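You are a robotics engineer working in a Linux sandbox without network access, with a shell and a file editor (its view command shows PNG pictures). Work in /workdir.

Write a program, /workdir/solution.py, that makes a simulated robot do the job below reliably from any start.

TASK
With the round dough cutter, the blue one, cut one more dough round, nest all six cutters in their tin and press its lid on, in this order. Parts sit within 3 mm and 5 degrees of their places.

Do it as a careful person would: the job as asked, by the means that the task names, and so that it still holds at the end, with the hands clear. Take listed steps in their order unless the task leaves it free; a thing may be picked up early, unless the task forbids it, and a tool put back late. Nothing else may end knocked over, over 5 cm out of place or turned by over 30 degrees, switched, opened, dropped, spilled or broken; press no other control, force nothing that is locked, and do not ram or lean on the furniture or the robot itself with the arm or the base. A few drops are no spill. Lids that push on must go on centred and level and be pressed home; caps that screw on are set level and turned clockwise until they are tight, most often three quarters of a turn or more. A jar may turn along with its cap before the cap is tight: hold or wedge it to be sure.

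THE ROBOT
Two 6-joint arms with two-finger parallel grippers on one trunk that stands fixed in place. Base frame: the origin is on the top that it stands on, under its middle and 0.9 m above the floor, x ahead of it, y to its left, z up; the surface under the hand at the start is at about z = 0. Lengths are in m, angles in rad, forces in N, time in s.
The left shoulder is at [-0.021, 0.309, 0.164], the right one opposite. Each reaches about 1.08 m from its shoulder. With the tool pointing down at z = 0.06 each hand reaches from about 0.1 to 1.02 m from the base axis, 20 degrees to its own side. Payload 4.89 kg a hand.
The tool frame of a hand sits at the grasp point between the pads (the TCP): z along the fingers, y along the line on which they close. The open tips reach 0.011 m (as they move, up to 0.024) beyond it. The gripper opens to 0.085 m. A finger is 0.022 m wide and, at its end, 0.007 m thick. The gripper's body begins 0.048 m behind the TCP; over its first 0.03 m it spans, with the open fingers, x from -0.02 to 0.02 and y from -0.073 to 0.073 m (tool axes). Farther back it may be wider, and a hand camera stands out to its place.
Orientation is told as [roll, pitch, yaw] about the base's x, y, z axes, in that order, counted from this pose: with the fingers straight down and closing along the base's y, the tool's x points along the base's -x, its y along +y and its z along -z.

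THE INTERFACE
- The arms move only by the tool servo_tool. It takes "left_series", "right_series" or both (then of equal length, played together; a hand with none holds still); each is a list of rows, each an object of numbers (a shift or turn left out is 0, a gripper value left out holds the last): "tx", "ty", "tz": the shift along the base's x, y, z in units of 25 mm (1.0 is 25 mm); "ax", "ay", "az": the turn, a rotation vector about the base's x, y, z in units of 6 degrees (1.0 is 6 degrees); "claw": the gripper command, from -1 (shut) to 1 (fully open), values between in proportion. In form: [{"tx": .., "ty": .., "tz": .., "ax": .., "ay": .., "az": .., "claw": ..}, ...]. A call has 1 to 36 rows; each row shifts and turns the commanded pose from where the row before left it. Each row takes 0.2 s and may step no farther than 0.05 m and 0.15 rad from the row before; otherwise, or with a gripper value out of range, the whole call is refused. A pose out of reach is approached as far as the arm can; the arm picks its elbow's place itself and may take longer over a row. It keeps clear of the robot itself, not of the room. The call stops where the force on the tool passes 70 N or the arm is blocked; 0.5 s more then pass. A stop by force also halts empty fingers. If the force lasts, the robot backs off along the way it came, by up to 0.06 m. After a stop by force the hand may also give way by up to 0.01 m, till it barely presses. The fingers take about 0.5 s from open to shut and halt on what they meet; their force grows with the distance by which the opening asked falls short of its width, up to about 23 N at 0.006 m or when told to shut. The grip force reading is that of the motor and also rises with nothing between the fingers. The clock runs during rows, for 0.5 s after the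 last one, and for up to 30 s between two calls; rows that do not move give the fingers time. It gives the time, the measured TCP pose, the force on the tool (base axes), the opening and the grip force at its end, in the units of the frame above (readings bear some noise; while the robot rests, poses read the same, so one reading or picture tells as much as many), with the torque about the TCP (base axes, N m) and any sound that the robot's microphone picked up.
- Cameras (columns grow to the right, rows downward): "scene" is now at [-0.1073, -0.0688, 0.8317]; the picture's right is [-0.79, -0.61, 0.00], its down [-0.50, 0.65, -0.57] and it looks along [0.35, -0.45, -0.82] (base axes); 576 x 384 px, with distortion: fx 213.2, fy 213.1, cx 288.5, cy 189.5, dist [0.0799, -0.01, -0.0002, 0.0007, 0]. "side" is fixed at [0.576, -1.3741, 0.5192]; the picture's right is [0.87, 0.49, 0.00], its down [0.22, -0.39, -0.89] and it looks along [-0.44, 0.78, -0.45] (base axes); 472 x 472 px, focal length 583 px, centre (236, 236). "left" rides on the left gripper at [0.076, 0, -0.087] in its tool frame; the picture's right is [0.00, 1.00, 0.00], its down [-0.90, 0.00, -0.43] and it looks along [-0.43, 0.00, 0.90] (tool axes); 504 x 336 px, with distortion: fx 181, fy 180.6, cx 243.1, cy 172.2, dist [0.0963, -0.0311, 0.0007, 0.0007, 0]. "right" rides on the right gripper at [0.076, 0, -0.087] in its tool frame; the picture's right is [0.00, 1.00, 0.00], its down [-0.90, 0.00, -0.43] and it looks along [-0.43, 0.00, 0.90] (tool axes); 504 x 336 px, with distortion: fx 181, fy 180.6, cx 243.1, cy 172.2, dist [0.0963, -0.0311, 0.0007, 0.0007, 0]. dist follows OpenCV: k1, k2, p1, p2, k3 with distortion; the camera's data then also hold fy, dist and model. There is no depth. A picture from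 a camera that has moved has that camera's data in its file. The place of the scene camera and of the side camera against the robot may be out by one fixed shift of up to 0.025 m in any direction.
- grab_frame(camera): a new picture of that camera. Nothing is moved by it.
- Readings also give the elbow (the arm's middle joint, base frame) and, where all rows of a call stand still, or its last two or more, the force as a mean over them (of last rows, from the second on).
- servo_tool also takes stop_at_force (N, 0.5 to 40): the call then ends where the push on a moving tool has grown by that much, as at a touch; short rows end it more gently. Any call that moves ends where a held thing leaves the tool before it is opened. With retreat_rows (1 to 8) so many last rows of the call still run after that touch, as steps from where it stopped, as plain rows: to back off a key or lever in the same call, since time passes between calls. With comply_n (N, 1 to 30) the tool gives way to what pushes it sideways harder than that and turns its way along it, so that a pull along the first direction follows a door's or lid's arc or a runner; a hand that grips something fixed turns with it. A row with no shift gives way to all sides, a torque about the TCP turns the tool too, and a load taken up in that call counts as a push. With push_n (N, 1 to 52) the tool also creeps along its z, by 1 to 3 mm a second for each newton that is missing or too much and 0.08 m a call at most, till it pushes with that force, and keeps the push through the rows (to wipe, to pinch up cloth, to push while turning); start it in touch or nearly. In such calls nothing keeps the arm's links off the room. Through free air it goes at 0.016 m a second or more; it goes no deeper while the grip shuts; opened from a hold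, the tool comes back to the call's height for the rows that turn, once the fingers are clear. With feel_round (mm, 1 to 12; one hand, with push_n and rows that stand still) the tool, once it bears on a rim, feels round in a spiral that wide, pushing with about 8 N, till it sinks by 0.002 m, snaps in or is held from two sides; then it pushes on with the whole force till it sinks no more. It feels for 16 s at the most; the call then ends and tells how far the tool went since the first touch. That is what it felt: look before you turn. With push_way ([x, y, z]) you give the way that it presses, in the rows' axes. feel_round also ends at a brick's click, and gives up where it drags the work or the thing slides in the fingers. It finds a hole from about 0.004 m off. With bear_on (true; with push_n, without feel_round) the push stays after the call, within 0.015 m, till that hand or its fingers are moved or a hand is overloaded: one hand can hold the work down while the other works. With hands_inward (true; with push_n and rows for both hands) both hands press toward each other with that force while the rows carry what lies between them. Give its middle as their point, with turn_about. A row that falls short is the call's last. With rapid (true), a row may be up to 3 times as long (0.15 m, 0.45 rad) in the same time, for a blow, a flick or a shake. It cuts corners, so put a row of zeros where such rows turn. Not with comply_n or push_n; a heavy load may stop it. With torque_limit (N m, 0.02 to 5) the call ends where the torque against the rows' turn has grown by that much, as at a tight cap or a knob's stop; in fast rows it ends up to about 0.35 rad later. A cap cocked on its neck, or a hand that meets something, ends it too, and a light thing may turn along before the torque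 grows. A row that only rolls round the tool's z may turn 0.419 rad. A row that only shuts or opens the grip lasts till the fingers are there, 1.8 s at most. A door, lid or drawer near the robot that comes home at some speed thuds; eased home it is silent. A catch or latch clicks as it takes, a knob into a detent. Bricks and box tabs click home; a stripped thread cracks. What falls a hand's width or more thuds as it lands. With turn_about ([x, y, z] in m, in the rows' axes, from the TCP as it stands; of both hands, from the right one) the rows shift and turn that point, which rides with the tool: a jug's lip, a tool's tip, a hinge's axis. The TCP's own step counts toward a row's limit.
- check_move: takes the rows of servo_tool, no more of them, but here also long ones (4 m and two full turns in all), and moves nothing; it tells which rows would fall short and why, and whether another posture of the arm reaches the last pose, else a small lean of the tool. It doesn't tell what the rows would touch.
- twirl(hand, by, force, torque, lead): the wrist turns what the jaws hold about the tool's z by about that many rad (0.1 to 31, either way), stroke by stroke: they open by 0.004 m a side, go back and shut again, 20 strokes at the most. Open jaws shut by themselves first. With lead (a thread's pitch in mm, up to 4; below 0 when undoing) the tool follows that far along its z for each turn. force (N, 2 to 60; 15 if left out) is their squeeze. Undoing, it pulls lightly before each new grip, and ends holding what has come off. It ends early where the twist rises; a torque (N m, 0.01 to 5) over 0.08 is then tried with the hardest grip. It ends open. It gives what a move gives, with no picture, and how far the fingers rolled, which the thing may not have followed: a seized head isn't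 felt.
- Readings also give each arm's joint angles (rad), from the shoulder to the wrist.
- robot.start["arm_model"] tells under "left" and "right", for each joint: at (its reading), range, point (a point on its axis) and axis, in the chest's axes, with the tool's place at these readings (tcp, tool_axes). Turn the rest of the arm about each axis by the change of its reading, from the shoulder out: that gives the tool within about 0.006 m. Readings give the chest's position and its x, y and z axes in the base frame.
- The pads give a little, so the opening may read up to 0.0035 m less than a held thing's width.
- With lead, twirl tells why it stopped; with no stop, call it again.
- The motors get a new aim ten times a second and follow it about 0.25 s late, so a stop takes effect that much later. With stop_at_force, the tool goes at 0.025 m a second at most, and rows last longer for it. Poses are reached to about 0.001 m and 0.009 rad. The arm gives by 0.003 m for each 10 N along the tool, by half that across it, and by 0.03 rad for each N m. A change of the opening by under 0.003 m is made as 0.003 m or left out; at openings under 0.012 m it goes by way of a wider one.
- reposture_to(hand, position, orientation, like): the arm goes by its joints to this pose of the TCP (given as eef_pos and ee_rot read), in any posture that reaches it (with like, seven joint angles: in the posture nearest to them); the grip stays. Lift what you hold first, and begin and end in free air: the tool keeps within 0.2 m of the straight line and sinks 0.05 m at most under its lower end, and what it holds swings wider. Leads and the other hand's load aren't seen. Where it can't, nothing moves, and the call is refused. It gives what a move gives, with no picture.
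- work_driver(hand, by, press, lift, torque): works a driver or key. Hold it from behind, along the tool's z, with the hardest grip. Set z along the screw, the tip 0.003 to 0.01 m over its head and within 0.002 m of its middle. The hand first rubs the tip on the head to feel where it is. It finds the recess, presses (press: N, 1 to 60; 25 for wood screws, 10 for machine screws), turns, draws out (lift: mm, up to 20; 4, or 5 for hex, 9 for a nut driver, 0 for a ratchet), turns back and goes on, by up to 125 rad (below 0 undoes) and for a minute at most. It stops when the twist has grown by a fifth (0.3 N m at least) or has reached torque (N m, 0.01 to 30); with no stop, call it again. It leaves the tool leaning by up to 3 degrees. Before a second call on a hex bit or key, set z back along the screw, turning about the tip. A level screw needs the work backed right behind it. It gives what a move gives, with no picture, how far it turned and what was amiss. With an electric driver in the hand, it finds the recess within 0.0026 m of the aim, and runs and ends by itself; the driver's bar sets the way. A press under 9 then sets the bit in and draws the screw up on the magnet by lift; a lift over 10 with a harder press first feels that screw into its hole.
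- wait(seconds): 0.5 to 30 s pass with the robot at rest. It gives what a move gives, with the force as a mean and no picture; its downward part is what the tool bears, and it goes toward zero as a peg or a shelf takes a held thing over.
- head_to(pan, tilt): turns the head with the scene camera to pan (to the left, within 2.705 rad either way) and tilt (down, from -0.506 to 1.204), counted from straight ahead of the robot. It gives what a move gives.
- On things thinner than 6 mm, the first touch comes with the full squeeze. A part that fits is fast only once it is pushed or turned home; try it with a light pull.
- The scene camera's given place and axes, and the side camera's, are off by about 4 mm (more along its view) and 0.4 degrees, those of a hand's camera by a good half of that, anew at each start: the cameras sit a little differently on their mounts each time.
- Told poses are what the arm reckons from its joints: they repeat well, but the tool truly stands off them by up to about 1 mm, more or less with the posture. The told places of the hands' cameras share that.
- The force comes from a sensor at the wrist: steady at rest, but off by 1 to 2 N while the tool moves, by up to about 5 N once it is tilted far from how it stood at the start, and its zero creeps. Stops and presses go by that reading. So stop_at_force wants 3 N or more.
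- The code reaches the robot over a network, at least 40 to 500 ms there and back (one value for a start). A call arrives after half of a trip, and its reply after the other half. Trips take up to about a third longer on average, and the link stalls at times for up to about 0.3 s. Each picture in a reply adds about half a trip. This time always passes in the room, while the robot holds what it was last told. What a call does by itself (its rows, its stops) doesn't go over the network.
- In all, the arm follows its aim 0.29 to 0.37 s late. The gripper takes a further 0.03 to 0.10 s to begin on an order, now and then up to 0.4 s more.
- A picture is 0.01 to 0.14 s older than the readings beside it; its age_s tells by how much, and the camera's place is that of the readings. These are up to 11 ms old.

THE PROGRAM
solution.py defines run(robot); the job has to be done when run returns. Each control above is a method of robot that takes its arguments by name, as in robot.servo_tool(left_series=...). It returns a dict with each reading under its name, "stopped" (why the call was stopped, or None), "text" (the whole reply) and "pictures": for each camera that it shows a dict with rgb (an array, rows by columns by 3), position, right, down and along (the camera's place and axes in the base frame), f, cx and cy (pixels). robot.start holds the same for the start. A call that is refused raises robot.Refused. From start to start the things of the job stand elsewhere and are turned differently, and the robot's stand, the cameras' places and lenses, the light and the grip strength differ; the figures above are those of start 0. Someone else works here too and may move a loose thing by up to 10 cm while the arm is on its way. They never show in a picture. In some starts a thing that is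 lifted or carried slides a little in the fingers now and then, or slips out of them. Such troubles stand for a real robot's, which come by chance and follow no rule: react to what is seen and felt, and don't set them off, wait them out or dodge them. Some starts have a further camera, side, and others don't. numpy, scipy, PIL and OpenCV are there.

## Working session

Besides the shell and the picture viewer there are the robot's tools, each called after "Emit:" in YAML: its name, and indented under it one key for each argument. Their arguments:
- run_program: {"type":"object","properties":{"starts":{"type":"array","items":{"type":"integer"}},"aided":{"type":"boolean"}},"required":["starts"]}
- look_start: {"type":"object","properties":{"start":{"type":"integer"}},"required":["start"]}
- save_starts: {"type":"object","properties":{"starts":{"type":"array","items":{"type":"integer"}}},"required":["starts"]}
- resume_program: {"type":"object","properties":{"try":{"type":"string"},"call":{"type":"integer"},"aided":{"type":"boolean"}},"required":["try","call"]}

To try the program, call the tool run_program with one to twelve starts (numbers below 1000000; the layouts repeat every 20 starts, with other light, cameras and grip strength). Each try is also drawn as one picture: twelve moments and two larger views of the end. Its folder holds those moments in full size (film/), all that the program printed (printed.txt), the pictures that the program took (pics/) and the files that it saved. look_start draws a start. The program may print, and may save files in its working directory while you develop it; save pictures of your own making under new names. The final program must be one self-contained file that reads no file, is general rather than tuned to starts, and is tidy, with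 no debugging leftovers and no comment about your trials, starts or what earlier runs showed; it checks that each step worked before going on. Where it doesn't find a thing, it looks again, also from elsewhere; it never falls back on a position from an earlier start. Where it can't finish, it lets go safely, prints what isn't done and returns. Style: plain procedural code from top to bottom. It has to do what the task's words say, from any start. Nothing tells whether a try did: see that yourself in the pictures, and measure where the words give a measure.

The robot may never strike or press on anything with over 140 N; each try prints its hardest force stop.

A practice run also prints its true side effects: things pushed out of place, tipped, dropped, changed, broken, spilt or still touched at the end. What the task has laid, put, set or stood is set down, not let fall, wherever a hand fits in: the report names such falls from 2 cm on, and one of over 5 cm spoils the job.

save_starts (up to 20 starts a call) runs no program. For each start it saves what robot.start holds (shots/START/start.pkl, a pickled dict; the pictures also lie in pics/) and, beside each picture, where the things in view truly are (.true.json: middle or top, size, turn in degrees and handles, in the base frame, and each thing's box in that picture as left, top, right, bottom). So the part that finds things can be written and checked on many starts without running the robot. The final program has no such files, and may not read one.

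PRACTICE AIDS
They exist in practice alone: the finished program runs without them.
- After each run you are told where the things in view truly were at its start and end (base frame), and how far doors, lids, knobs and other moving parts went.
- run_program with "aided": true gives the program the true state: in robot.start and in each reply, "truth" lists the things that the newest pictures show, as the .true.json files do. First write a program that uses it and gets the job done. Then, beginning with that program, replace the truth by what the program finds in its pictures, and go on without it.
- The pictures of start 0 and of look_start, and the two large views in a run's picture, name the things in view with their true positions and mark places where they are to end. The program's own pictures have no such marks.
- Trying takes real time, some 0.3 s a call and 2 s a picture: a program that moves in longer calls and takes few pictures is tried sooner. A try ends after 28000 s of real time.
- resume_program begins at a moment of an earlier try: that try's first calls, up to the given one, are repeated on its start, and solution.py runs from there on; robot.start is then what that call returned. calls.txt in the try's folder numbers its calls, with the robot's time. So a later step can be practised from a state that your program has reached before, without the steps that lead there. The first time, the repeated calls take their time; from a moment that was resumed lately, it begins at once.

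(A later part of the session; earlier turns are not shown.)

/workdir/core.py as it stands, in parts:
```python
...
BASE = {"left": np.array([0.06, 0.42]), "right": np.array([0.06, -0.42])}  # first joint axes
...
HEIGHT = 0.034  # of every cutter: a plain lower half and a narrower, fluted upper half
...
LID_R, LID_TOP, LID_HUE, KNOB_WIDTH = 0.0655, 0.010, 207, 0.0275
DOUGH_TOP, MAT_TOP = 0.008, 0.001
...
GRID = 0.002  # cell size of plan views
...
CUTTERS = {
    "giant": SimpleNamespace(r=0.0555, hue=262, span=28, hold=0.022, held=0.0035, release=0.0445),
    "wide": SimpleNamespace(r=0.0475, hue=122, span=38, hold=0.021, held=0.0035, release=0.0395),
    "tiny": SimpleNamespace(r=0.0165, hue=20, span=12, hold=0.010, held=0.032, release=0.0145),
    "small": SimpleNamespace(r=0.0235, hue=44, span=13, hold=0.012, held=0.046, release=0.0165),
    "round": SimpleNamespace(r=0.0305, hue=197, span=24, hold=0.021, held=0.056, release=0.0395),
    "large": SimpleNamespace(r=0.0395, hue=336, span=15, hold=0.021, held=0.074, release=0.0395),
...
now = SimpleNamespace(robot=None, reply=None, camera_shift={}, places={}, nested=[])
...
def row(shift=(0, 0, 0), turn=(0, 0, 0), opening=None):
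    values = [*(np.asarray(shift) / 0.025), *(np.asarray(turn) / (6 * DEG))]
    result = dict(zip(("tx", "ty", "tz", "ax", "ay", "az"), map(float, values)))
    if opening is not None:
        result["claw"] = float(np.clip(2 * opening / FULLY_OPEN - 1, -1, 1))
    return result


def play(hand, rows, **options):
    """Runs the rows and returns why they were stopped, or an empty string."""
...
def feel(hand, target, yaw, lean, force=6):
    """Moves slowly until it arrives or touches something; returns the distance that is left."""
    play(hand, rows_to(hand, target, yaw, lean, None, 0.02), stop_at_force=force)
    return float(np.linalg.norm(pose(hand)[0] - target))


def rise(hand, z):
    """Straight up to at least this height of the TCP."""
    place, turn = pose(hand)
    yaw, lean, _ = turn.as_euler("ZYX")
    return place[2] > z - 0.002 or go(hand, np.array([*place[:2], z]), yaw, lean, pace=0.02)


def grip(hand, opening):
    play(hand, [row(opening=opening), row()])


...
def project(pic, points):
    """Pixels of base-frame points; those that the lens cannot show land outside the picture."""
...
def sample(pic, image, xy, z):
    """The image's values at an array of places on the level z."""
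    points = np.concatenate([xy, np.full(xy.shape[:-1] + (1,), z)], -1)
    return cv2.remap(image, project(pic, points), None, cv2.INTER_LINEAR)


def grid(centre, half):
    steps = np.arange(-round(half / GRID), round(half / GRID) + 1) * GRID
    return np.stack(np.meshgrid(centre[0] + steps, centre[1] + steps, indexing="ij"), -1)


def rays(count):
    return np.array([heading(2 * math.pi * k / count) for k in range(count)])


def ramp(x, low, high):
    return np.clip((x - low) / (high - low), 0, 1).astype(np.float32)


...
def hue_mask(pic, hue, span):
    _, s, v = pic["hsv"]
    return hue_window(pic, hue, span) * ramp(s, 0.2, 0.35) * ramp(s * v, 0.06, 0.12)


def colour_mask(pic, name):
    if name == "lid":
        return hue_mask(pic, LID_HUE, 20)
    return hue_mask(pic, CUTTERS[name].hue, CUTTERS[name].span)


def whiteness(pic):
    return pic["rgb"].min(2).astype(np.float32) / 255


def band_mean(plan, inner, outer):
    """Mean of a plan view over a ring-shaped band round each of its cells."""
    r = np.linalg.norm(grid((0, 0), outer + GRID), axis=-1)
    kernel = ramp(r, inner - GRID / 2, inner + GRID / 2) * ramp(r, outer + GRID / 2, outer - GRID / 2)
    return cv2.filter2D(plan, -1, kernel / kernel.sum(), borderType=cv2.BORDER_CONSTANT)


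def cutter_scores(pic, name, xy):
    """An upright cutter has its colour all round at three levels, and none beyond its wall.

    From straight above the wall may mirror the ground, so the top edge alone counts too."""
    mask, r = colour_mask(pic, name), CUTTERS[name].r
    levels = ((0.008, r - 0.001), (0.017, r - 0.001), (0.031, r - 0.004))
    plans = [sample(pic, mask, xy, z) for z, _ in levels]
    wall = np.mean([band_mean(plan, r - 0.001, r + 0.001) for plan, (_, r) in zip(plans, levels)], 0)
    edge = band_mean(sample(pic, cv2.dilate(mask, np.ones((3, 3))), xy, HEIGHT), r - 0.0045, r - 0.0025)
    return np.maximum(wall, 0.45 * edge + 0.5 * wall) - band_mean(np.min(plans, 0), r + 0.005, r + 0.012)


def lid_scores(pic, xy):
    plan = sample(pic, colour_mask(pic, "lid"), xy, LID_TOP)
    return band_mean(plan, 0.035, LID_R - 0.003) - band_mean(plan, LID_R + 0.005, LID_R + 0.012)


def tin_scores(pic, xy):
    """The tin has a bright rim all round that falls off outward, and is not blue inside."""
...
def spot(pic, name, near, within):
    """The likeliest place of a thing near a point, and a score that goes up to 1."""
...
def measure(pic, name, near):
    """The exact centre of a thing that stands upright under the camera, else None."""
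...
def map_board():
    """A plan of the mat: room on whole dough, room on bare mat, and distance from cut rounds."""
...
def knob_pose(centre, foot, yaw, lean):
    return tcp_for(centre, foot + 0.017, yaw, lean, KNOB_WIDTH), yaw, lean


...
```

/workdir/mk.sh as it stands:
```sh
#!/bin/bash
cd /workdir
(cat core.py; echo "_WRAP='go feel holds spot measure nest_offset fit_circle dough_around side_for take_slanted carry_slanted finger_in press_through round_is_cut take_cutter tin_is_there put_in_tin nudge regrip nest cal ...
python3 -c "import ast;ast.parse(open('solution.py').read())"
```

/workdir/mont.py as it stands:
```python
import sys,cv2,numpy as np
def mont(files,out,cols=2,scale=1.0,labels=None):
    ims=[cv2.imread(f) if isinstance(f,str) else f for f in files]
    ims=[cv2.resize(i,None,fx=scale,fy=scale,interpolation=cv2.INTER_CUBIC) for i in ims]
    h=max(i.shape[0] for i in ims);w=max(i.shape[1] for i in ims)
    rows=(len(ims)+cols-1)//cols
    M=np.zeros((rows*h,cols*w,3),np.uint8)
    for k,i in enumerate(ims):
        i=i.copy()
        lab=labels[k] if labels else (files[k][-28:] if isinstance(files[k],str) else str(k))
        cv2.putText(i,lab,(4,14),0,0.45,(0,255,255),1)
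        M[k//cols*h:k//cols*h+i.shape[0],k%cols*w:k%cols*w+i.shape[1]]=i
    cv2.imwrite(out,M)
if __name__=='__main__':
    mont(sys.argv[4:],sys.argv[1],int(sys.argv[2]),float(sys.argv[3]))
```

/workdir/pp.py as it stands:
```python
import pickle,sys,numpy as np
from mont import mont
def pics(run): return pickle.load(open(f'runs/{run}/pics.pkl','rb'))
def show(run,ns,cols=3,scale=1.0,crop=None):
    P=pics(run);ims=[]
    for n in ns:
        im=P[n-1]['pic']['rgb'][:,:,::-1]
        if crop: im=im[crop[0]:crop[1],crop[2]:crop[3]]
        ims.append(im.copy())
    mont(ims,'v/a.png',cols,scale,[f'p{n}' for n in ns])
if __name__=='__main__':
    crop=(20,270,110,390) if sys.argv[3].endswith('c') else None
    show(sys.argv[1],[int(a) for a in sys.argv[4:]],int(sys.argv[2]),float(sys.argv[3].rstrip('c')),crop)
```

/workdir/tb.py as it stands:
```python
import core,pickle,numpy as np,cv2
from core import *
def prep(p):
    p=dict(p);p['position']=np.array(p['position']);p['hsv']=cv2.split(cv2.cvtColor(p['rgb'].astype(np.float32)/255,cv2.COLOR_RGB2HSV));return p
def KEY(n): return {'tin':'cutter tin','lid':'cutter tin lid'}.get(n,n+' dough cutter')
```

```bash
cd /workdir && grep -n -v -E "fit_circle|spot " runs/017_start4/log.txt | head -60; ls runs/017_start4
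```

```text
10:[10 c5 p2] measure round [0.218, -0.196] -> [0.2179, -0.1959] err [1.9, -1.9]
11:[10 c6 p3] dough_around [0.2179, -0.1959] 0.0040 0.0160 -> 0.3750 
12:[10 c7 p3] side_for [0.2179, -0.1959] -> 1.5708 
14:[20 c12 p4] feel left [0.2179, -0.1959, 0.034] -1.5708 -0.8727 -> 0.0008 F [0.0, 2.6, -1.6] z 0.0346
15:[21 c13 p4] holds left 0.0600 -> True w 0.06
16:[21 c13 p4] take_slanted [0.2179, -0.1959] 0.0010 1.5708 -> True 
17:[21 c14 p4] side_for [0.334, -0.174] -> 1.5708 
18:[22 c15 p4] holds left 0.0600 -> True w 0.06
19:[24 c16 p4] holds left 0.0600 -> True w 0.0589
20:[24 c16 p4] carry_slanted [0.334, -0.174] 1.5708 -> True 
21:[24 c17 p4] STOP stopped in row 1 (left hand): the force on the tool changed by as much as was asked; the commanded pose now li
22:[26 c17 p4] feel left [0.334, -0.174, 0.043] -1.5708 -0.8727 -> 0.0018 F [-1.3, 2.8, -0.9] z 0.0446
23:[39 c21 p4] feel right [0.334, -0.228, 0.066] 0.0000 0 -> 0.0007 F [0.5, -0.6, -0.2] z 0.0661
24:[41 c22 p4] feel right [0.334, -0.228, 0.0215] 0.0000 0 -> 0.0004 F [0.4, -0.3, 0.6] z 0.0212
25:[41 c22 p4] finger_in [0.334, -0.174] 1.5708 -> True 
26:[41 c22 p4] holds left 0.0600 -> True w 0.0568
27:[41 c23 p4] STOP stopped in row 1 (left hand): the force on the tool changed by as much as was asked; the commanded pose now li
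28:[43 c23 p4] feel left [0.334, -0.174, 0.026] -1.5708 -0.8727 -> 0.0112 F [-0.6, 2.9, 1.1] z 0.0372
29:[44 c24 p4] feel left [0.334, -0.174, 0.026] -1.5708 -0.8727 -> 0.0098 F [-2.8, 2.2, 24.9] z 0.0358
30:[44 c24 p4] press_through [0.334, -0.174] 1.5708 -> False 
31:[61 c32 p4] side_for [0.574, -0.356] -> 1.5708 
32:[61 c33 p4] holds left 0.0600 -> True w 0.0568
33:[65 c34 p4] holds left 0.0600 -> True w 0.0568
34:[65 c34 p4] carry_slanted [0.574, -0.356] 1.5708 -> True 
35:[65 c35 p4] STOP stopped in row 2 (left hand): the force on the tool changed by as much as was asked; the commanded pose now li
36:[67 c35 p4] feel left [0.574, -0.356, 0.033] -1.5708 -0.8727 -> 0.0042 F [0.0, 2.0, -1.7] z 0.0372
38:[73 c39 p5] dough_around [0.3352, -0.1676] 0.0249 0.0299 -> 0.6389 
39:[73 c39 p5] dough_around [0.3352, -0.1676] 0.0050 0.0200 -> 1.0000 
40:[73 c39 p5] round_is_cut [0.334, -0.174] -> True 
63:[86 c47 p8] measure lid [0.012, -0.942] -> [0.013, -0.9423] err [2.0, -0.3]
72:[93 c50 p9] measure lid [0.011, -0.9423] -> [0.0126, -0.9415] err [1.6, 0.5]
73:[93 c50 p9] calibrate_camera -> None 
82:[99 c53 p10] measure tin [0.186, -0.668] -> [0.186, -0.6683] err [1.0, 0.7]
91:[103 c57 p12] measure giant [-0.026, -0.696] -> [-0.0266, -0.6956] err [2.4, -0.6]
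98:[108 c62 p13] feel right [-0.042, -0.7445, 0.0464] -3.4461 0.0000 -> 0.0010 F [0.6, -0.1, -0.2] z 0.046
99:[109 c63 p13] holds right 0.0035 -> True w 0.0035
100:[109 c63 p13] take_cutter giant [-0.0266, -0.6956] 0.0000 -3.4461 0.0000 0.0140 -> True 
101:[111 c64 p13] holds right 0.0035 -> True w 0.0035
102:[113 c65 p13] holds right 0.0035 -> True w 0.0035
104:[113 c66 p14] tin_is_there -> True 
105:[115 c67 p14] feel right [0.2091, -0.714, 0.0689] -2.6722 0.0000 -> 0.0009 F [0.2, -0.2, 0.0] z 0.0683
106:[117 c69 p14] put_in_tin giant [-0.0266, -0.6956] 0 -> None 
115:[118 c71 p15] measure tin [0.186, -0.6683] -> [0.1859, -0.6683] err [0.9, 0.7]
117:[118 c72 p16] nest_offset giant [0.1859, -0.6683] -> [0.0014, 0.0005] err [0.4, -0.5]
118:[118 c72 p16] nest giant -> None 
127:[121 c75 p17] measure wide [0.164, -0.814] -> [0.1633, -0.8145] err [1.3, 0.5]
133:[127 c80 p18] feel right [0.1742, -0.8563, 0.0454] -2.8855 0.0000 -> 0.0005 F [0.4, 0.2, 0.2] z 0.0455
134:[128 c81 p18] holds right 0.0035 -> True w 0.004
135:[128 c81 p18] take_cutter wide [0.1633, -0.8145] 0.0000 -2.8855 0.0000 0.0140 -> True 
136:[129 c82 p18] holds right 0.0035 -> True w 0.004
137:[132 c84 p18] holds right 0.0035 -> True w 0.004
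139:[132 c85 p19] tin_is_there -> True 
140:[134 c86 p19] feel right [0.2054, -0.7068, 0.0639] -2.6725 0.0000 -> 0.0005 F [0.4, 0.0, 0.4] z 0.0643
141:[137 c88 p19] put_in_tin wide [0.1633, -0.8145] 0 -> None 
150:[139 c90 p20] measure tin [0.1859, -0.6683] -> [0.1863, -0.6688] err [1.3, 0.2]
152:[139 c91 p21] nest_offset wide [0.1863, -0.6688] -> [0.0013, -0.0007] err [0.3, 0.3]
153:[139 c91 p21] nest wide -> None 
162:[142 c94 p22] measure tiny [0.336, -0.69] -> [0.3366, -0.6902] err [1.6, 0.8]
167:[146 c97 p23] feel right [0.3366, -0.6902, 0.0336] -2.3445 0.0000 -> 0.0004 F [0.2, 0.1, 0.3] z 0.0338
168:[147 c98 p23] holds right 0.0320 -> True w 0.0323
calls.txt
film
film.png
log.txt
pics
pics.pkl
printed.txt
solution.py
```

View /workdir/start0/pics/000_scene.png

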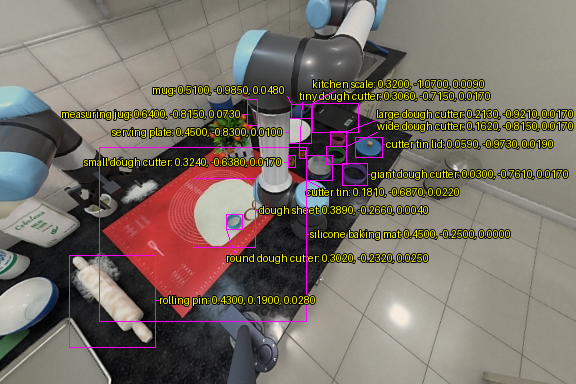

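```bash
cd /workdir && cat > t1.py <<'E'
import sys
from tb import *
from pp import pics
from mont import mont
ims=[];lab=[]
for run in sys.argv[1:]:
    P=pics(run);pic=prep(P[0]['pic'])
    core.hover=lambda *a,**k: pic
    now.places={}
    b=core.map_board()
    plan=sample(pic,pic['rgb'],b.xy,DOUGH_TOP)[:,:,::-1].copy()
    plan[(b.bare>0.045)]=(0,255,0)
    plan[(b.bare>0.055)]=(0,128,0)
    plan[(b.room>0.05)]=(255,128,0)
    d=np.linalg.norm(b.xy-BASE['right'],axis=-1); plan[abs(d-0.26)<0.002]=(0,255,255)
    ims.append(plan[::-1,::-1].copy());lab.append(run)
mont(ims,'v/a.png',3,1.0,lab)
E
python3 t1.py 017_start4 017_start2 017_start13 017_start15 017_start18 017_start25
```

```text
(no output)
```

View /workdir/v/a.png

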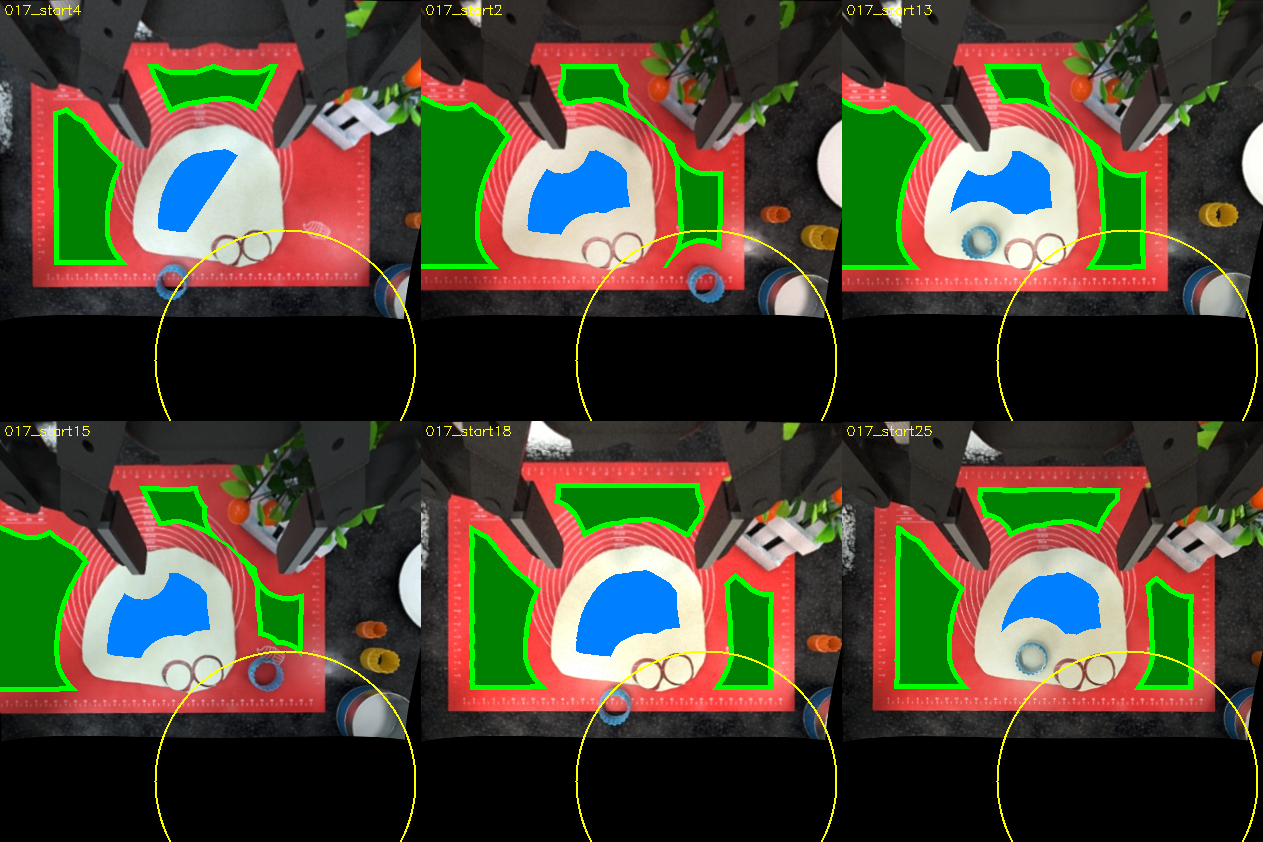

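```bash
cd /workdir && cat > t2.py <<'E'
# all pictures that show the round cutter: score at truth vs best false, by mask variant
import sys,glob
from tb import *
from pp import pics
from mont import mont
ims=[];lab=[]
for run in ['015_start0','015_start2','017_start2','017_start4','017_start13','017_start15','017_start18','017_start25']:
    for k,p in enumerate(pics(run),1):
        T={t['name']:t for t in p['truth'] or []}
        t=T.get(KEY('round'))
        if not t: continue
        pic=prep(p['pic']);c=np.array(t['centre'])
        if np.linalg.norm(pic['position'][:2]-c[:2])>0.02 or pic['position'][2]>0.2: continue
        if 'cutter tin' in T and np.linalg.norm(np.array(T['cutter tin']['centre'][:2])-c[:2])<0.03: continue
        u,v=project(pic,c[None])[0].astype(int)
        ims.append(pic['rgb'][max(v-70,0):v+70,u-70:u+70,::-1].copy());lab.append(run[4:]+' p%d %.2f'%(k,spot(pic,'round',c[:2],0.008)[1]))
print(len(ims))
mont(ims[:24],'v/a.png',8,1.2,lab)
E
python3 t2.py
```

```text
39
```

View /workdir/v/a.png

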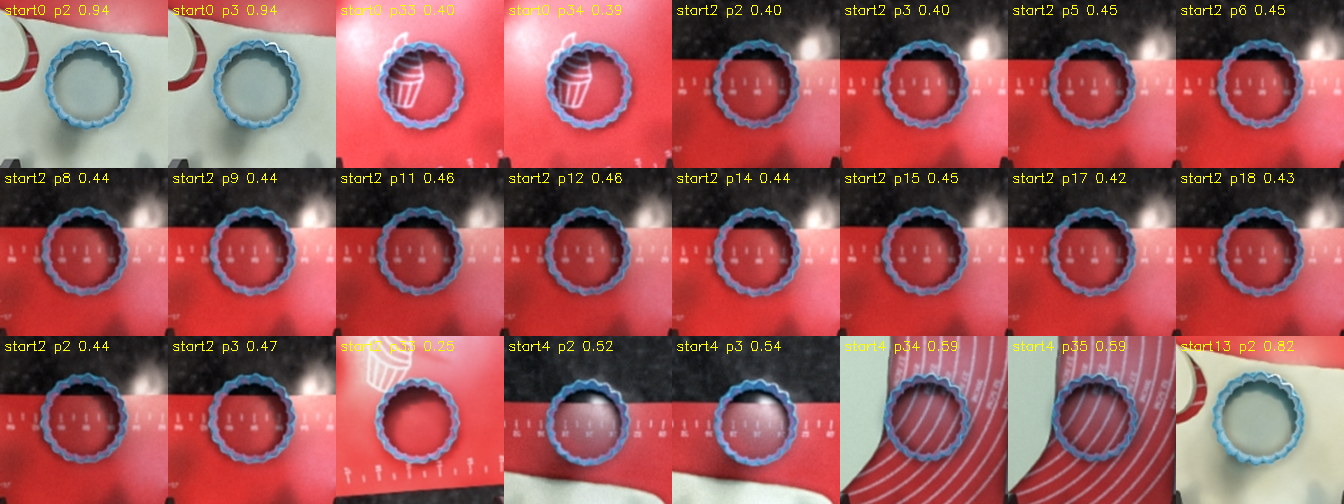

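```bash
cd /workdir && python3 - <<'E'
import re
s=open('core.py').read()
s=s.replace('"round": SimpleNamespace(r=0.0305, hue=197, span=24,','"round": SimpleNamespace(r=0.0305, hue=215, span=40,')
s=s.replace('''    return np.maximum(wall, 0.45 * edge + 0.5 * wall) - band_mean(np.min(plans, 0), r + 0.005, r + 0.012)
''','''    filled = band_mean(plans[1], -GRID, 0.006) if r > 0.025 else 0
    return np.maximum(wall, 0.55 * edge + 0.45 * wall) - band_mean(np.min(plans, 0), r + 0.005, r + 0.012) - 0.5 * filled
''')
s=s.replace('"""An upright cutter has its colour all round at three levels, and none beyond its wall.','"""An upright cutter has its colour all round at three levels, and none beyond or within its wall.')
open('core.py','w').write(s)
E
cat > ev.py <<'E'
# score at truth vs best false for all saved pictures
import sys,glob,os
from tb import *
from pp import pics
from collections import defaultdict
names=sys.argv[1].split(',')
runs=sys.argv[2:] or [os.path.basename(os.path.dirname(f)) for f in sorted(glob.glob('runs/01[5-9]*/pics.pkl')+glob.glob('runs/0[2-9]*/pics.pkl'))]
R=defaultdict(list)
for run in runs:
    T={}
    for k,p in enumerate(pics(run),1):
        seen={t['name']:t for t in p['truth'] or []};T.update(seen)
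        pic=prep(p['pic']);foot=pic['position'][:2];high=pic['position'][2]>0.25
        if not high and (p['last'][p['cam']+'_width']<0.08 or abs(p['last'][p['cam']+'_ee_rot'][1])>0.5): continue
        W=0.3 if high else 0.13
        for n in names:
            xy=grid(foot,W+0.08)
            S=tin_scores(pic,xy) if n=='tin' else lid_scores(pic,xy) if n=='lid' else cutter_scores(pic,n,xy)
            S[np.linalg.norm(xy-foot,axis=-1)>W]=-1
            t=T.get(KEY(n))
            if t:
                c=np.array(t['centre'][:2]);d=np.linalg.norm(xy-c,axis=-1)
                intin=n!='tin' and 'cutter tin' in T and np.linalg.norm(np.array(T['cutter tin']['centre'][:2])-c)<0.05
                if KEY(n) in seen and not intin and np.linalg.norm(c-foot)<W-0.01:
                    R[n,high,'true'].append((S[d<0.008].max(),run[4:],k,round(float(np.linalg.norm(c-foot)),2)))
                S[d<0.03]=-1
            b=np.unravel_index(S.argmax(),S.shape)
            R[n,high,'false'].append((S.max(),run[4:],k,xy[b].round(2).tolist()))
for key in sorted(R):
    L=sorted(R[key],reverse=key[2]=='false')
    print(key,len(L),' '.join('%.2f/%s/p%d/%s'%(l[0],l[1][5:],l[2],str(l[3]).replace(' ','')) for l in L[:7]))
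E
time python3 ev.py round,giant,wide,large,small,tiny
```

```text
('giant', np.False_, 'false') 239 0.28/18/p16/[0.16,-0.69] 0.27/4/p17/[0.16,-0.69] 0.27/4/p18/[0.16,-0.69] 0.27/18/p17/[0.16,-0.69] 0.25/25/p17/[0.16,-0.69] 0.23/2/p18/[0.15,-0.59] 0.23/2/p19/[0.15,-0.59]
('giant', np.False_, 'true') 14 0.93/2/p14/0.0 0.93/2/p13/0.0 0.95/4/p13/0.0 0.95/4/p12/0.0 0.98/0/p12/0.0 0.98/0/p11/0.0 0.99/13/p15/0.0
('giant', np.True_, 'false') 47 0.32/25/p39/[0.17,-0.65] 0.26/4/p50/[0.17,-0.64] 0.26/0/p48/[0.16,-0.66] 0.24/15/p6/[0.03,-0.66] 0.22/2/p34/[0.18,-0.56] 0.22/25/p6/[0.05,-0.64] 0.21/2/p8/[0.04,-0.64]
('giant', np.True_, 'true') 12 0.70/4/p6/0.22 0.71/15/p6/0.21 0.73/18/p6/0.21 0.75/2/p6/0.2 0.77/13/p7/0.21 0.82/25/p6/0.21 0.92/2/p7/0.08
('large', np.False_, 'false') 239 0.47/4/p35/[0.57,-0.25] 0.47/4/p34/[0.57,-0.25] 0.34/4/p33/[0.57,-0.25] 0.28/4/p32/[0.57,-0.28] 0.26/0/p33/[0.33,-0.48] 0.24/13/p12/[0.24,-0.69] 0.24/13/p32/[0.25,-0.69]
('large', np.False_, 'true') 16 0.78/25/p29/0.12 0.78/25/p28/0.12 0.80/4/p28/0.11 0.80/4/p27/0.11 0.96/0/p38/0.0 0.96/0/p39/0.0 0.96/4/p39/0.0
('large', np.True_, 'false') 47 0.39/15/p8/[0.36,-0.42] 0.39/2/p8/[0.35,-0.43] 0.39/2/p36/[0.35,-0.43] 0.34/13/p9/[0.33,-0.42] 0.33/25/p6/[0.26,-0.59] 0.33/15/p1/[0.28,-0.38] 0.33/18/p6/[0.26,-0.6]
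('large', np.True_, 'true') 22 0.00/15/p7/0.27 0.00/4/p7/0.29 0.02/13/p8/0.26 0.04/2/p35/0.25 0.10/2/p7/0.25 0.91/2/p38/0.27 0.92/15/p8/0.22
('round', np.False_, 'false') 239 0.53/18/p16/[0.05,-0.89] 0.51/0/p39/[0.08,-0.94] 0.49/18/p17/[0.05,-0.89] 0.47/13/p24/[0.03,-0.88] 0.46/13/p25/[0.03,-0.88] 0.39/0/p11/[0.09,-0.72] 0.39/0/p12/[0.09,-0.72]
('round', np.False_, 'true') 43 0.34/25/p33/0.0 0.41/2/p33/0.0 0.43/2/p23/0.11 0.43/2/p24/0.11 0.55/18/p2/0.0 0.55/18/p3/0.0 0.58/18/p31/0.0
('round', np.True_, 'false') 47 0.70/25/p39/[0.5,-1.02] 0.69/0/p48/[0.5,-1.02] 0.69/4/p50/[0.5,-1.01] 0.55/4/p49/[0.15,-0.71] 0.52/18/p6/[0.0,-0.95] 0.50/0/p47/[0.2,-0.73] 0.50/2/p39/[0.03,-0.88]
('round', np.True_, 'true') 15 0.27/25/p36/0.06 0.58/2/p43/0.14 0.58/2/p36/0.12 0.60/2/p8/0.12 0.65/25/p40/0.2 0.73/13/p9/0.12 0.73/25/p1/0.07
('small', np.False_, 'false') 239 0.37/2/p21/[0.28,-0.64] 0.37/2/p22/[0.28,-0.64] 0.36/4/p16/[0.28,-0.75] 0.36/2/p12/[0.28,-0.65] 0.36/2/p17/[0.28,-0.65] 0.36/4/p20/[0.28,-0.75] 0.36/2/p26/[0.28,-0.65]
('small', np.False_, 'true') 44 0.43/18/p17/0.11 0.43/18/p16/0.11 0.51/15/p21/0.11 0.51/15/p22/0.11 0.52/15/p29/0.11 0.52/15/p28/0.11 0.55/15/p17/0.11
('small', np.True_, 'false') 47 0.48/25/p39/[0.48,-1.08] 0.44/2/p39/[0.48,-0.98] 0.44/15/p1/[0.31,-0.56] 0.40/0/p48/[0.48,-1.08] 0.40/2/p1/[0.63,-0.32] 0.40/2/p1/[0.63,-0.32] 0.39/13/p1/[0.63,-0.32]
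('small', np.True_, 'true') 12 0.00/4/p7/0.28 0.00/25/p7/0.28 0.11/13/p7/0.27 0.85/0/p6/0.21 0.86/15/p6/0.23 0.99/15/p8/0.03 1.00/18/p6/0.09
('tiny', np.False_, 'false') 239 0.43/2/p42/[0.05,-0.88] 0.42/2/p41/[0.05,-0.88] 0.42/2/p40/[0.05,-0.88] 0.41/0/p19/[0.27,-0.72] 0.41/0/p14/[0.28,-0.72] 0.40/0/p20/[0.27,-0.72] 0.39/4/p28/[0.21,-0.69]
('tiny', np.False_, 'true') 15 0.52/25/p22/0.12 0.98/15/p23/0.0 0.99/15/p24/0.0 0.99/18/p22/0.01 0.99/18/p21/0.01 0.99/4/p23/0.0 0.99/4/p22/0.0
('tiny', np.True_, 'false') 47 0.99/15/p1/[0.6,-0.33] 0.98/13/p1/[0.6,-0.33] 0.98/2/p1/[0.6,-0.32] 0.98/2/p1/[0.6,-0.32] 0.80/2/p43/[0.48,-0.56] 0.55/18/p1/[0.26,-0.33] 0.55/25/p1/[0.26,-0.33]
('tiny', np.True_, 'true') 11 0.00/15/p6/0.28 0.73/18/p6/0.22 0.99/2/p1/0.28 0.99/2/p1/0.28 1.00/15/p8/0.07 1.00/4/p6/0.19 1.00/0/p6/0.15
('wide', np.False_, 'false') 239 0.24/4/p16/[0.16,-0.78] 0.24/4/p15/[0.16,-0.78] 0.22/4/p10/[0.16,-0.78] 0.21/2/p9/[0.09,-0.76] 0.21/4/p11/[0.16,-0.78] 0.21/0/p14/[0.16,-0.78] 0.21/25/p8/[0.11,-0.86]
('wide', np.False_, 'true') 15 0.96/2/p19/0.01 0.96/2/p18/0.01 0.99/25/p17/0.06 0.99/4/p17/0.0 0.99/4/p18/0.0 1.00/0/p17/0.0 1.00/0/p16/0.0
('wide', np.True_, 'false') 47 0.45/13/p1/[0.62,-0.39] 0.44/15/p1/[0.62,-0.36] 0.35/2/p1/[0.63,-0.35] 0.35/2/p1/[0.63,-0.35] 0.30/25/p36/[0.58,-0.55] 0.29/0/p46/[0.58,-0.55] 0.24/2/p43/[0.53,-0.51]
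('wide', np.True_, 'true') 15 0.99/18/p6/0.04 0.99/4/p6/0.04 0.99/2/p8/0.21 0.99/2/p6/0.07 0.99/2/p7/0.15 0.99/15/p6/0.06 0.99/13/p7/0.07
real	0m43.658s
user	0m40.781s
sys	0m3.769s
```

```bash
cd /workdir && cat > t3.py <<'E'
from tb import *
from pp import pics
from mont import mont
ims=[];lab=[]
for run,k in [('017_start25',33),('017_start25',36),('017_start2',33),('017_start2',36)]:
    p=pics(run)[k-1];T={t['name']:t for t in p['truth']};c=np.array(T[KEY('round')]['centre']);pic=prep(p['pic'])
    u,v=project(pic,c[None])[0].astype(int);w=55 if pic['position'][2]<0.2 else 30
    im=pic['rgb'][v-w:v+w,u-w:u+w]
    ims.append(cv2.resize(im[:,:,::-1],(330,330),interpolation=cv2.INTER_NEAREST));lab.append(run[4:]+' p%d'%k)
    ring=c[:2]+0.0275*rays(12)[None]
    print(run,k,sample(pic,pic['rgb'],ring,HEIGHT)[0].tolist())
mont(ims,'v/a.png',4,1,lab)
E
python3 t3.py
```

```text
017_start25 33 [[155, 180, 222], [159, 152, 189], [223, 195, 218], [237, 222, 241], [253, 255, 255], [243, 205, 210], [230, 162, 178], [209, 192, 219], [177, 187, 230], [188, 176, 227], [173, 178, 215], [182, 152, 198]]
017_start25 36 [[203, 164, 203], [212, 180, 214], [243, 186, 211], [242, 203, 227], [250, 213, 233], [222, 204, 233], [184, 181, 214], [173, 197, 231], [193, 158, 187], [208, 159, 183], [193, 159, 193], [190, 173, 210]]
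017_start2 33 [[224, 72, 77], [227, 91, 100], [228, 120, 133], [217, 138, 148], [132, 129, 161], [136, 188, 217], [145, 158, 205], [159, 149, 195], [130, 161, 195], [165, 154, 181], [178, 54, 60], [189, 56, 60]]
017_start2 36 [[247, 173, 198], [249, 180, 207], [245, 175, 195], [230, 169, 189], [119, 140, 174], [139, 141, 174], [109, 83, 105], [189, 133, 152], [189, 172, 199], [157, 175, 206], [108, 119, 150], [212, 153, 179]]
```

View /workdir/v/a.png

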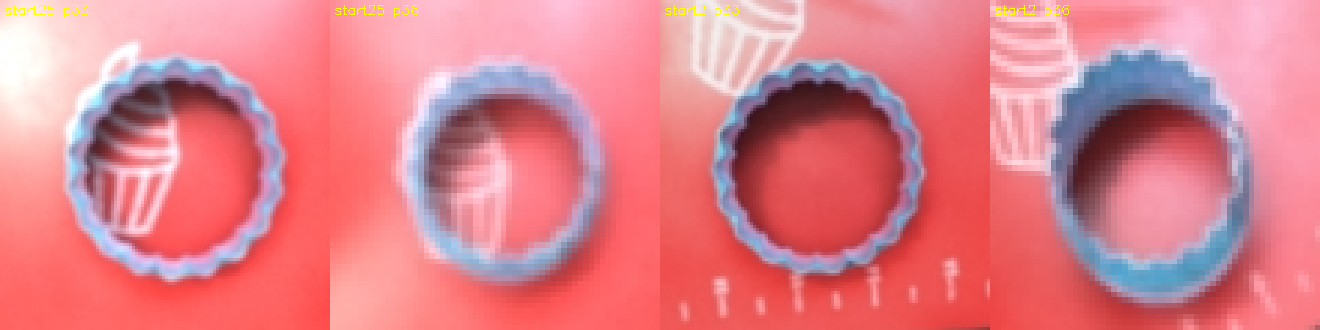

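```bash
cd /workdir && python3 - <<'E'
s=open('core.py').read()
s=s.replace('''def colour_mask(pic, name):
    if name == "lid":
        return hue_mask(pic, LID_HUE, 20)
    return hue_mask(pic, CUTTERS[name].hue, CUTTERS[name].span)
''','''def colour_mask(pic, name):
    if name == "lid":
        return hue_mask(pic, LID_HUE, 20)
    mask = hue_mask(pic, CUTTERS[name].hue, CUTTERS[name].span)
    if name != "round":
        return mask
    red, _, blue = cv2.split(pic["rgb"].astype(np.float32))  # on the red mat its thin wall is only pale lilac
    blueness = (blue - red) / (blue + red + 40)
    ground = cv2.morphologyEx(blueness, cv2.MORPH_OPEN, np.ones((15, 15)))
    return np.maximum(mask, ramp(blueness, -0.04, 0.04) * ramp(blueness - ground, 0.12, 0.24))
''')
s=s.replace('hue=215, span=40,','hue=205, span=28,')
open('core.py','w').write(s)
E
time python3 ev.py round
cat > em.py <<'E'
# measure() error on hover pictures
import sys,glob,os
from tb import *
from pp import pics
names=sys.argv[1].split(',')
runs=sys.argv[2:] or [os.path.basename(os.path.dirname(f)) for f in sorted(glob.glob('runs/01[5-9]*/pics.pkl')+glob.glob('runs/0[2-9]*/pics.pkl'))]
for n in names:
  out=[]
  for run in runs:
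    for k,p in enumerate(pics(run),1):
        T={t['name']:t for t in p['truth'] or []};t=T.get(KEY(n))
        if not t: continue
        pic=prep(p['pic']);c=np.array(t['centre'][:2])
        if np.linalg.norm(pic['position'][:2]-c)>0.012 or pic['position'][2]>0.2: continue
        if n!='tin' and 'cutter tin' in T and np.linalg.norm(np.array(T['cutter tin']['centre'][:2])-c)<0.03: continue
        pic['position']=pic['position']+Rot.from_euler('xyz',p['last'][p['cam']+'_ee_rot']).apply(p['shift'])
        m=measure(pic,n,spot(pic,n,c,0.012)[0])
        out.append('%s/p%d%s:%s'%(run[9:],k,p['cam'][0],None if m is None else ((m-c)*1e3).round(1).tolist()))
  print(n,' '.join(out).replace(', ',','))
E
python3 em.py round
```

```text
('round', np.False_, 'false') 239 0.53/18/p16/[0.05,-0.89] 0.51/0/p39/[0.08,-0.94] 0.49/18/p17/[0.05,-0.89] 0.47/13/p24/[0.03,-0.88] 0.46/13/p25/[0.03,-0.88] 0.39/0/p38/[0.08,-0.94] 0.33/15/p18/[0.18,-0.63]
('round', np.False_, 'true') 43 0.44/2/p23/0.11 0.44/2/p24/0.11 0.81/25/p2/0.0 0.82/25/p3/0.0 0.82/4/p2/0.01 0.82/4/p3/0.01 0.85/2/p33/0.0
('round', np.True_, 'false') 47 0.70/25/p39/[0.5,-1.02] 0.69/0/p48/[0.5,-1.02] 0.69/4/p50/[0.5,-1.01] 0.53/4/p49/[0.15,-0.71] 0.52/18/p6/[0.0,-0.95] 0.52/0/p47/[0.15,-0.73] 0.50/2/p39/[0.03,-0.88]
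('round', np.True_, 'true') 15 0.75/25/p1/0.07 0.87/2/p43/0.14 0.88/2/p8/0.12 0.89/2/p36/0.12 0.89/25/p36/0.06 0.90/0/p1/0.07 0.91/25/p40/0.2
round 0/p2l:[1.3,2.6] 0/p3l:[1.3,2.6] 0/p33r:[-0.3,-0.4] 0/p34r:[-0.3,-0.3] 2/p2l:[-0.6,-0.7] 2/p3l:[-0.5,-0.6] 2/p5l:[-0.2,-0.5] 2/p6l:[-0.2,-0.6] 2/p8l:[-0.4,-0.3] 2/p9l:[-0.4,-0.3] 2/p11l:[-0.5,-0.4] 2/p12l:[-0.4,-0.5] 2/p14l:[-0.3,-0.4] 2/p15l:[-0.2,-0.4] 2/p17l:[-0.5,-0.4] 2/p18l:[-0.4,-0.5] 13/p2l:[-0.4,-1.8] 13/p3l:[-0.6,-1.8] 13/p4l:[-0.7,-1.8] 13/p34r:[-1.2,0.0] 13/p35r:[-1.2,-0.0] 15/p2l:[-3.4,-0.6] 15/p3l:[-3.4,-0.6] 15/p37r:[1.0,-0.6] 15/p38r:[1.0,-0.5] 18/p2l:[0.9,1.3] 18/p3l:[1.0,1.2] 18/p31r:[1.1,0.8] 18/p32r:[1.1,0.8] 2/p2l:[-0.5,-0.5] 2/p3l:[-0.4,-0.4] 2/p33r:[-1.4,0.4] 25/p2l:[0.5,-1.7] 25/p3l:[0.5,-1.7] 25/p33r:[0.5,0.4] 4/p2l:[2.4,-1.9] 4/p3l:[2.4,-1.9] 4/p34r:[0.6,0.8] 4/p35r:[0.6,0.8]
real	0m9.628s
user	0m8.666s
sys	0m0.943s
```

```bash
cd /workdir && grep -v -E "fit_circle|spot " runs/017_start15/log.txt | tail -42 | cut -c1-170; echo; grep -v -E "fit_circle|spot " runs/017_start13/log.txt | tail -14| cut -c1-170; tail -12 runs/017_start13/calls.txt | cut -c1-200
```

```text
[236 c141 p34] holds right 0.0460 -> True w 0.0464
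[236 c141 p34] take_cutter small [0.1946, -0.5838] 0.0040 -0.8843 0.1741 0.0060 -> True 
[238 c143 p34] feel right [0.1956, -0.5854, 0.038] -0.8843 0.1741 -> 0.0004 F [0.6, -0.3, -0.3] z 0.0381
[241 c145 p34] regrip small [0.0015, -0.0013] -> None 
[242 c147 p35] measure tin [0.1932, -0.5825] -> [0.1929, -0.5826] err [0.9, -0.6]
[242 c148 p36] nest_offset small [0.1929, -0.5826] -> [0.0007, 0.0006] err [-0.3, 0.6]
[242 c148 p36] nest small -> None 
[246 c151 p37] measure round [0.3345, -0.4395] -> [0.334, -0.4406] err [1.0, -0.6]
[246 c152 p38] dough_around [0.334, -0.4406] 0.0390 0.0430 -> 0.0278 
[251 c155 p38] feel right [0.3337, -0.4441, 0.0407] -1.6459 0.1744 -> 0.0005 F [0.4, -0.1, 0.6] z 0.0409
[253 c156 p38] holds right 0.0560 -> True w 0.0566
[253 c156 p38] take_cutter round [0.334, -0.4406] 0.0000 -1.6459 0.1744 0.0140 -> True 
[255 c157 p38] holds right 0.0560 -> True w 0.0566
[261 c161 p38] holds right 0.0560 -> True w 0.0566
[261 c162 p39] tin_is_there -> True 
[263 c163 p39] feel right [0.1951, -0.5853, 0.0611] -0.8854 0.1744 -> 0.0007 F [0.4, -0.7, 0.1] z 0.0613
[265 c165 p39] put_in_tin round [0.334, -0.4406] 0 -> None 
[267 c167 p40] measure tin [0.1929, -0.5826] -> [0.193, -0.5825] err [1.0, -0.5]
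[267 c168 p41] nest_offset round [0.193, -0.5825] -> [0.0015, -0.0004] err [-0.5, 0.6]
[267 c168 p41] nest round -> None 
[272 c171 p42] measure large [0.29, -0.778] -> [0.2904, -0.7773] err [1.4, -0.3]
[276 c174 p43] feel right [0.2882, -0.7787, 0.036] -2.5688 0.1748 -> 0.0002 F [0.2, 0.0, 0.7] z 0.0358
[278 c175 p43] holds right 0.0740 -> True w 0.0741
[278 c175 p43] take_cutter large [0.2904, -0.7773] 0.0000 -2.5688 0.1748 0.0140 -> True 
[279 c176 p43] holds right 0.0740 -> True w 0.0741
[285 c178 p43] holds right 0.0740 -> True w 0.0741
[285 c179 p44] tin_is_there -> True 
[287 c180 p44] feel right [0.1946, -0.5845, 0.0564] -0.8850 0.1748 -> 0.0003 F [0.4, -0.5, 0.1] z 0.0563
[290 c182 p44] put_in_tin large [0.2904, -0.7773] 0 -> None 
[291 c184 p45] measure tin [0.193, -0.5825] -> [0.193, -0.5824] err [1.0, -0.4]
[291 c185 p46] nest_offset large [0.193, -0.5824] -> [0.0003, -0.0024] err [-0.7, 0.6]
[291 c185 p46] nest large -> None 
[297 c188 p47] measure lid [0.0452, -0.8937] -> [0.0457, -0.8937] err [0.7, -0.7]
[301 c190 p47] feel right [0.0416, -0.8936, 0.0406] -3.1717 0.1748 -> 0.0008 F [0.9, 0.1, 0.9] z 0.0401
[303 c191 p47] holds right 0.0275 -> True w 0.0277
[303 c191 p47] take_lid [0.0457, -0.8937] -3.1717 0.1748 -> True 
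[304 c192 p47] holds right 0.0275 -> True w 0.0277
[309 c193 p47] holds right 0.0275 -> True w 0.0277
[309 c194 p47] STOP stopped in row 2 (right hand): the force on the tool changed by as much as was asked; the commanded pose now l
[311 c194 p47] feel right [0.1957, -0.5856, 0.0636] -0.8844 0.1748 -> 0.0113 F [0.5, -0.5, 0.6] z 0.0748
[316 c197 p47] heard: snap
[318 c197 p47] press_home -> True 

[234 c157 p41] put_in_tin large [0.276, -0.7495] 0 -> None 
[235 c159 p42] measure tin [0.188, -0.5895] -> [0.1879, -0.5895] err [-1.1, -0.5]
[235 c160 p43] nest_offset large [0.1879, -0.5895] -> [-0.0008, -0.0008] err [-0.8, 0.2]
[235 c160 p43] nest large -> None 
[241 c163 p44] measure lid [0.0046, -0.9146] -> [0.0057, -0.914] err [-1.3, 0.0]
[245 c165 p44] feel right [0.0018, -0.9136, 0.0406] -3.2510 0.1641 -> 0.0011 F [-0.5, 0.3, -0.2] z 0.0408
[246 c166 p44] holds right 0.0275 -> True w 0.0277
[246 c166 p44] take_lid [0.0057, -0.914] -3.2510 0.1641 -> True 
[248 c167 p44] holds right 0.0275 -> True w 0.0277
[253 c168 p44] holds right 0.0275 -> True w 0.0277
[253 c169 p44] STOP stopped in row 2 (right hand): the force on the tool changed by as much as was asked; the commanded pose now l
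[255 c169 p44] feel right [0.1903, -0.5926, 0.0636] -0.9243 0.1641 -> 0.0124 F [0.0, -0.9, 2.0] z 0.076
[257 c171 p44] heard: snap
[259 c171 p44] press_home -> True 
164 242.6 s servo_tool
165 245.6 s servo_tool
166 246.9 s servo_tool
167 248.1 s servo_tool
168 253.4 s servo_tool
169 255.0 s servo_tool
170 257.2 s servo_tool
171 259.5 s servo_tool
172 261.2 s servo_tool
173 262.4 s servo_tool
174 263.3 s servo_tool
175 264.7 s servo_tool
```

```bash
cd /workdir && cat > tr.py <<'E'
# true offsets of the cutters from the tin (mm) after each picture in which they changed
import sys
from pp import *
N=['giant','wide','tiny','small','round','large']
for run in sys.argv[1:]:
    T={};last=None
    for k,p in enumerate(pics(run),1):
        T.update({t['name']:t for t in p['truth'] or []})
        if 'cutter tin' not in T: continue
        c=np.array(T['cutter tin']['centre'])
        o={n:((np.array(T[n+' dough cutter']['centre'])-[*c[:2],0.021])*1e3).round().astype(int).tolist() for n in N if n+' dough cutter' in T}
        s='tin %s '%c[:2].tolist()+' '.join('%s%s'%(n[0],v if v[2] else v[:2]) for n,v in o.items() if np.hypot(*v[:2])<70)
        if s!=last: print(run[4:],'p%d'%k,s.replace(', ',','))
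        last=s
E
python3 tr.py 017_start15 017_start13 017_start18
```

```text
start15 p1 tin [0.192,-0.582] 
start15 p15 tin [0.192,-0.582] g[0,1,45]
start15 p16 tin [0.192,-0.582] g[1,0]
start15 p20 tin [0.192,-0.582] g[1,0] w[1,0,45]
start15 p21 tin [0.192,-0.582] g[1,0] w[0,0]
start15 p25 tin [0.192,-0.582] g[1,0] w[0,0] t[2,-1,45]
start15 p26 tin [0.192,-0.582] g[1,0] w[0,0] t[2,-2]
start15 p28 tin [0.192,-0.582] g[1,0] w[0,0] t[1,0]
start15 p32 tin [0.192,-0.582] g[1,0] w[0,0] t[1,0] s[2,-1,46]
start15 p33 tin [0.192,-0.582] g[1,0] w[0,0] t[1,0] s[2,-2]
start15 p35 tin [0.192,-0.582] g[1,0] w[1,0] t[1,0] s[1,0]
start15 p39 tin [0.192,-0.582] g[1,0] w[1,0] t[1,0] s[1,0] r[1,0,45]
start15 p40 tin [0.192,-0.582] g[1,0] w[1,0] t[1,0] s[1,0] r[2,-1]
start15 p44 tin [0.192,-0.582] g[1,0] w[1,0] t[1,0] s[1,0] r[2,-1] l[1,-1,45]
start15 p45 tin [0.192,-0.582] g[1,0] w[1,0] t[1,0] s[1,0] r[2,-1] l[1,-3]
start13 p1 tin [0.189,-0.589] 
start13 p16 tin [0.189,-0.589] g[-1,0,45]
start13 p17 tin [0.189,-0.589] g[-1,0]
start13 p21 tin [0.189,-0.589] g[-1,0] w[-1,1,44]
start13 p22 tin [0.189,-0.589] g[-1,0] w[0,0]
start13 p26 tin [0.189,-0.589] g[-1,0] w[0,0] t[-1,0,45]
start13 p27 tin [0.189,-0.589] g[-1,0] w[0,0] t[-1,1]
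start13 p31 tin [0.189,-0.589] g[-1,0] w[0,0] t[-1,1] s[-1,0,44]
start13 p32 tin [0.189,-0.589] g[-1,0] w[0,0] t[-1,1] s[-1,0]
start13 p36 tin [0.189,-0.589] g[-1,0] w[0,0] t[-1,1] s[-1,0] r[-1,0,45]
start13 p37 tin [0.189,-0.589] g[-1,0] w[0,0] t[-1,1] s[-1,0] r[-1,1]
start13 p41 tin [0.189,-0.589] g[-1,0] w[0,0] t[-1,1] s[-2,1] r[-1,1] l[0,0,38]
start13 p42 tin [0.189,-0.589] g[-1,0] w[0,0] t[-1,1] s[-2,1] r[-1,1] l[0,-1]
start18 p1 tin [0.188,-0.675] 
start18 p13 tin [0.188,-0.675] g[0,0,41]
start18 p14 tin [0.188,-0.675] g[1,1]
start18 p18 tin [0.188,-0.675] g[1,1] w[0,1,45]
start18 p19 tin [0.188,-0.675] g[1,1] w[1,1]
start18 p23 tin [0.188,-0.675] g[1,1] w[1,1] t[0,0,45]
start18 p24 tin [0.188,-0.675] g[1,1] w[1,1] t[-1,0]
start18 p28 tin [0.188,-0.675] g[1,1] w[1,1] t[-1,0] s[0,1,45]
start18 p29 tin [0.188,-0.675] g[1,1] w[1,1] t[-1,0] s[0,1]
start18 p33 tin [0.188,-0.675] g[1,1] w[1,1] t[-1,0] s[0,1] r[-1,0,45]
start18 p34 tin [0.188,-0.675] g[1,1] w[1,1] t[-1,0] s[0,1] r[1,0]
start18 p38 tin [0.188,-0.675] g[1,1] w[1,1] t[-1,0] s[0,1] r[1,0] l[1,0,45]
start18 p39 tin [0.188,-0.675] g[1,1] w[1,1] t[-1,0] s[0,1] r[1,0] l[0,-1]
```

```bash
cd /workdir && cat > x1.py <<'E'
def _probe(robot):
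    now.robot, now.reply = robot, robot.start
    now.camera_shift, now.places, now.nested = {"left": np.zeros(3), "right": np.zeros(3)}, {}, []
    tin=np.array([0.1879,-0.5895]); yaw,lean=-0.9243,0.1641
    def st(t): print(t,now.reply['right_eef_pos'],now.reply['right_force'],now.reply['right_ft_torque'],now.reply['right_width'],[l for l in now.reply['text'].splitlines() if l.startswith('heard')])
    st('start')
    feel("right", *knob_pose(tin, 0.023, yaw, lean), force=8); st('touch')
    for force in (10, 15, 20, 25, 35, 45):
        play("right", [row()] * 8, push_n=force, push_way=[0,0,-1]); st(force)
        if 'snap' in now.reply['text']: break
    grip("right", 0.05); st('open'); rise("right",0.13)
_run=_probe
E
./mk.sh x1.py
```

```text
(no output)
```

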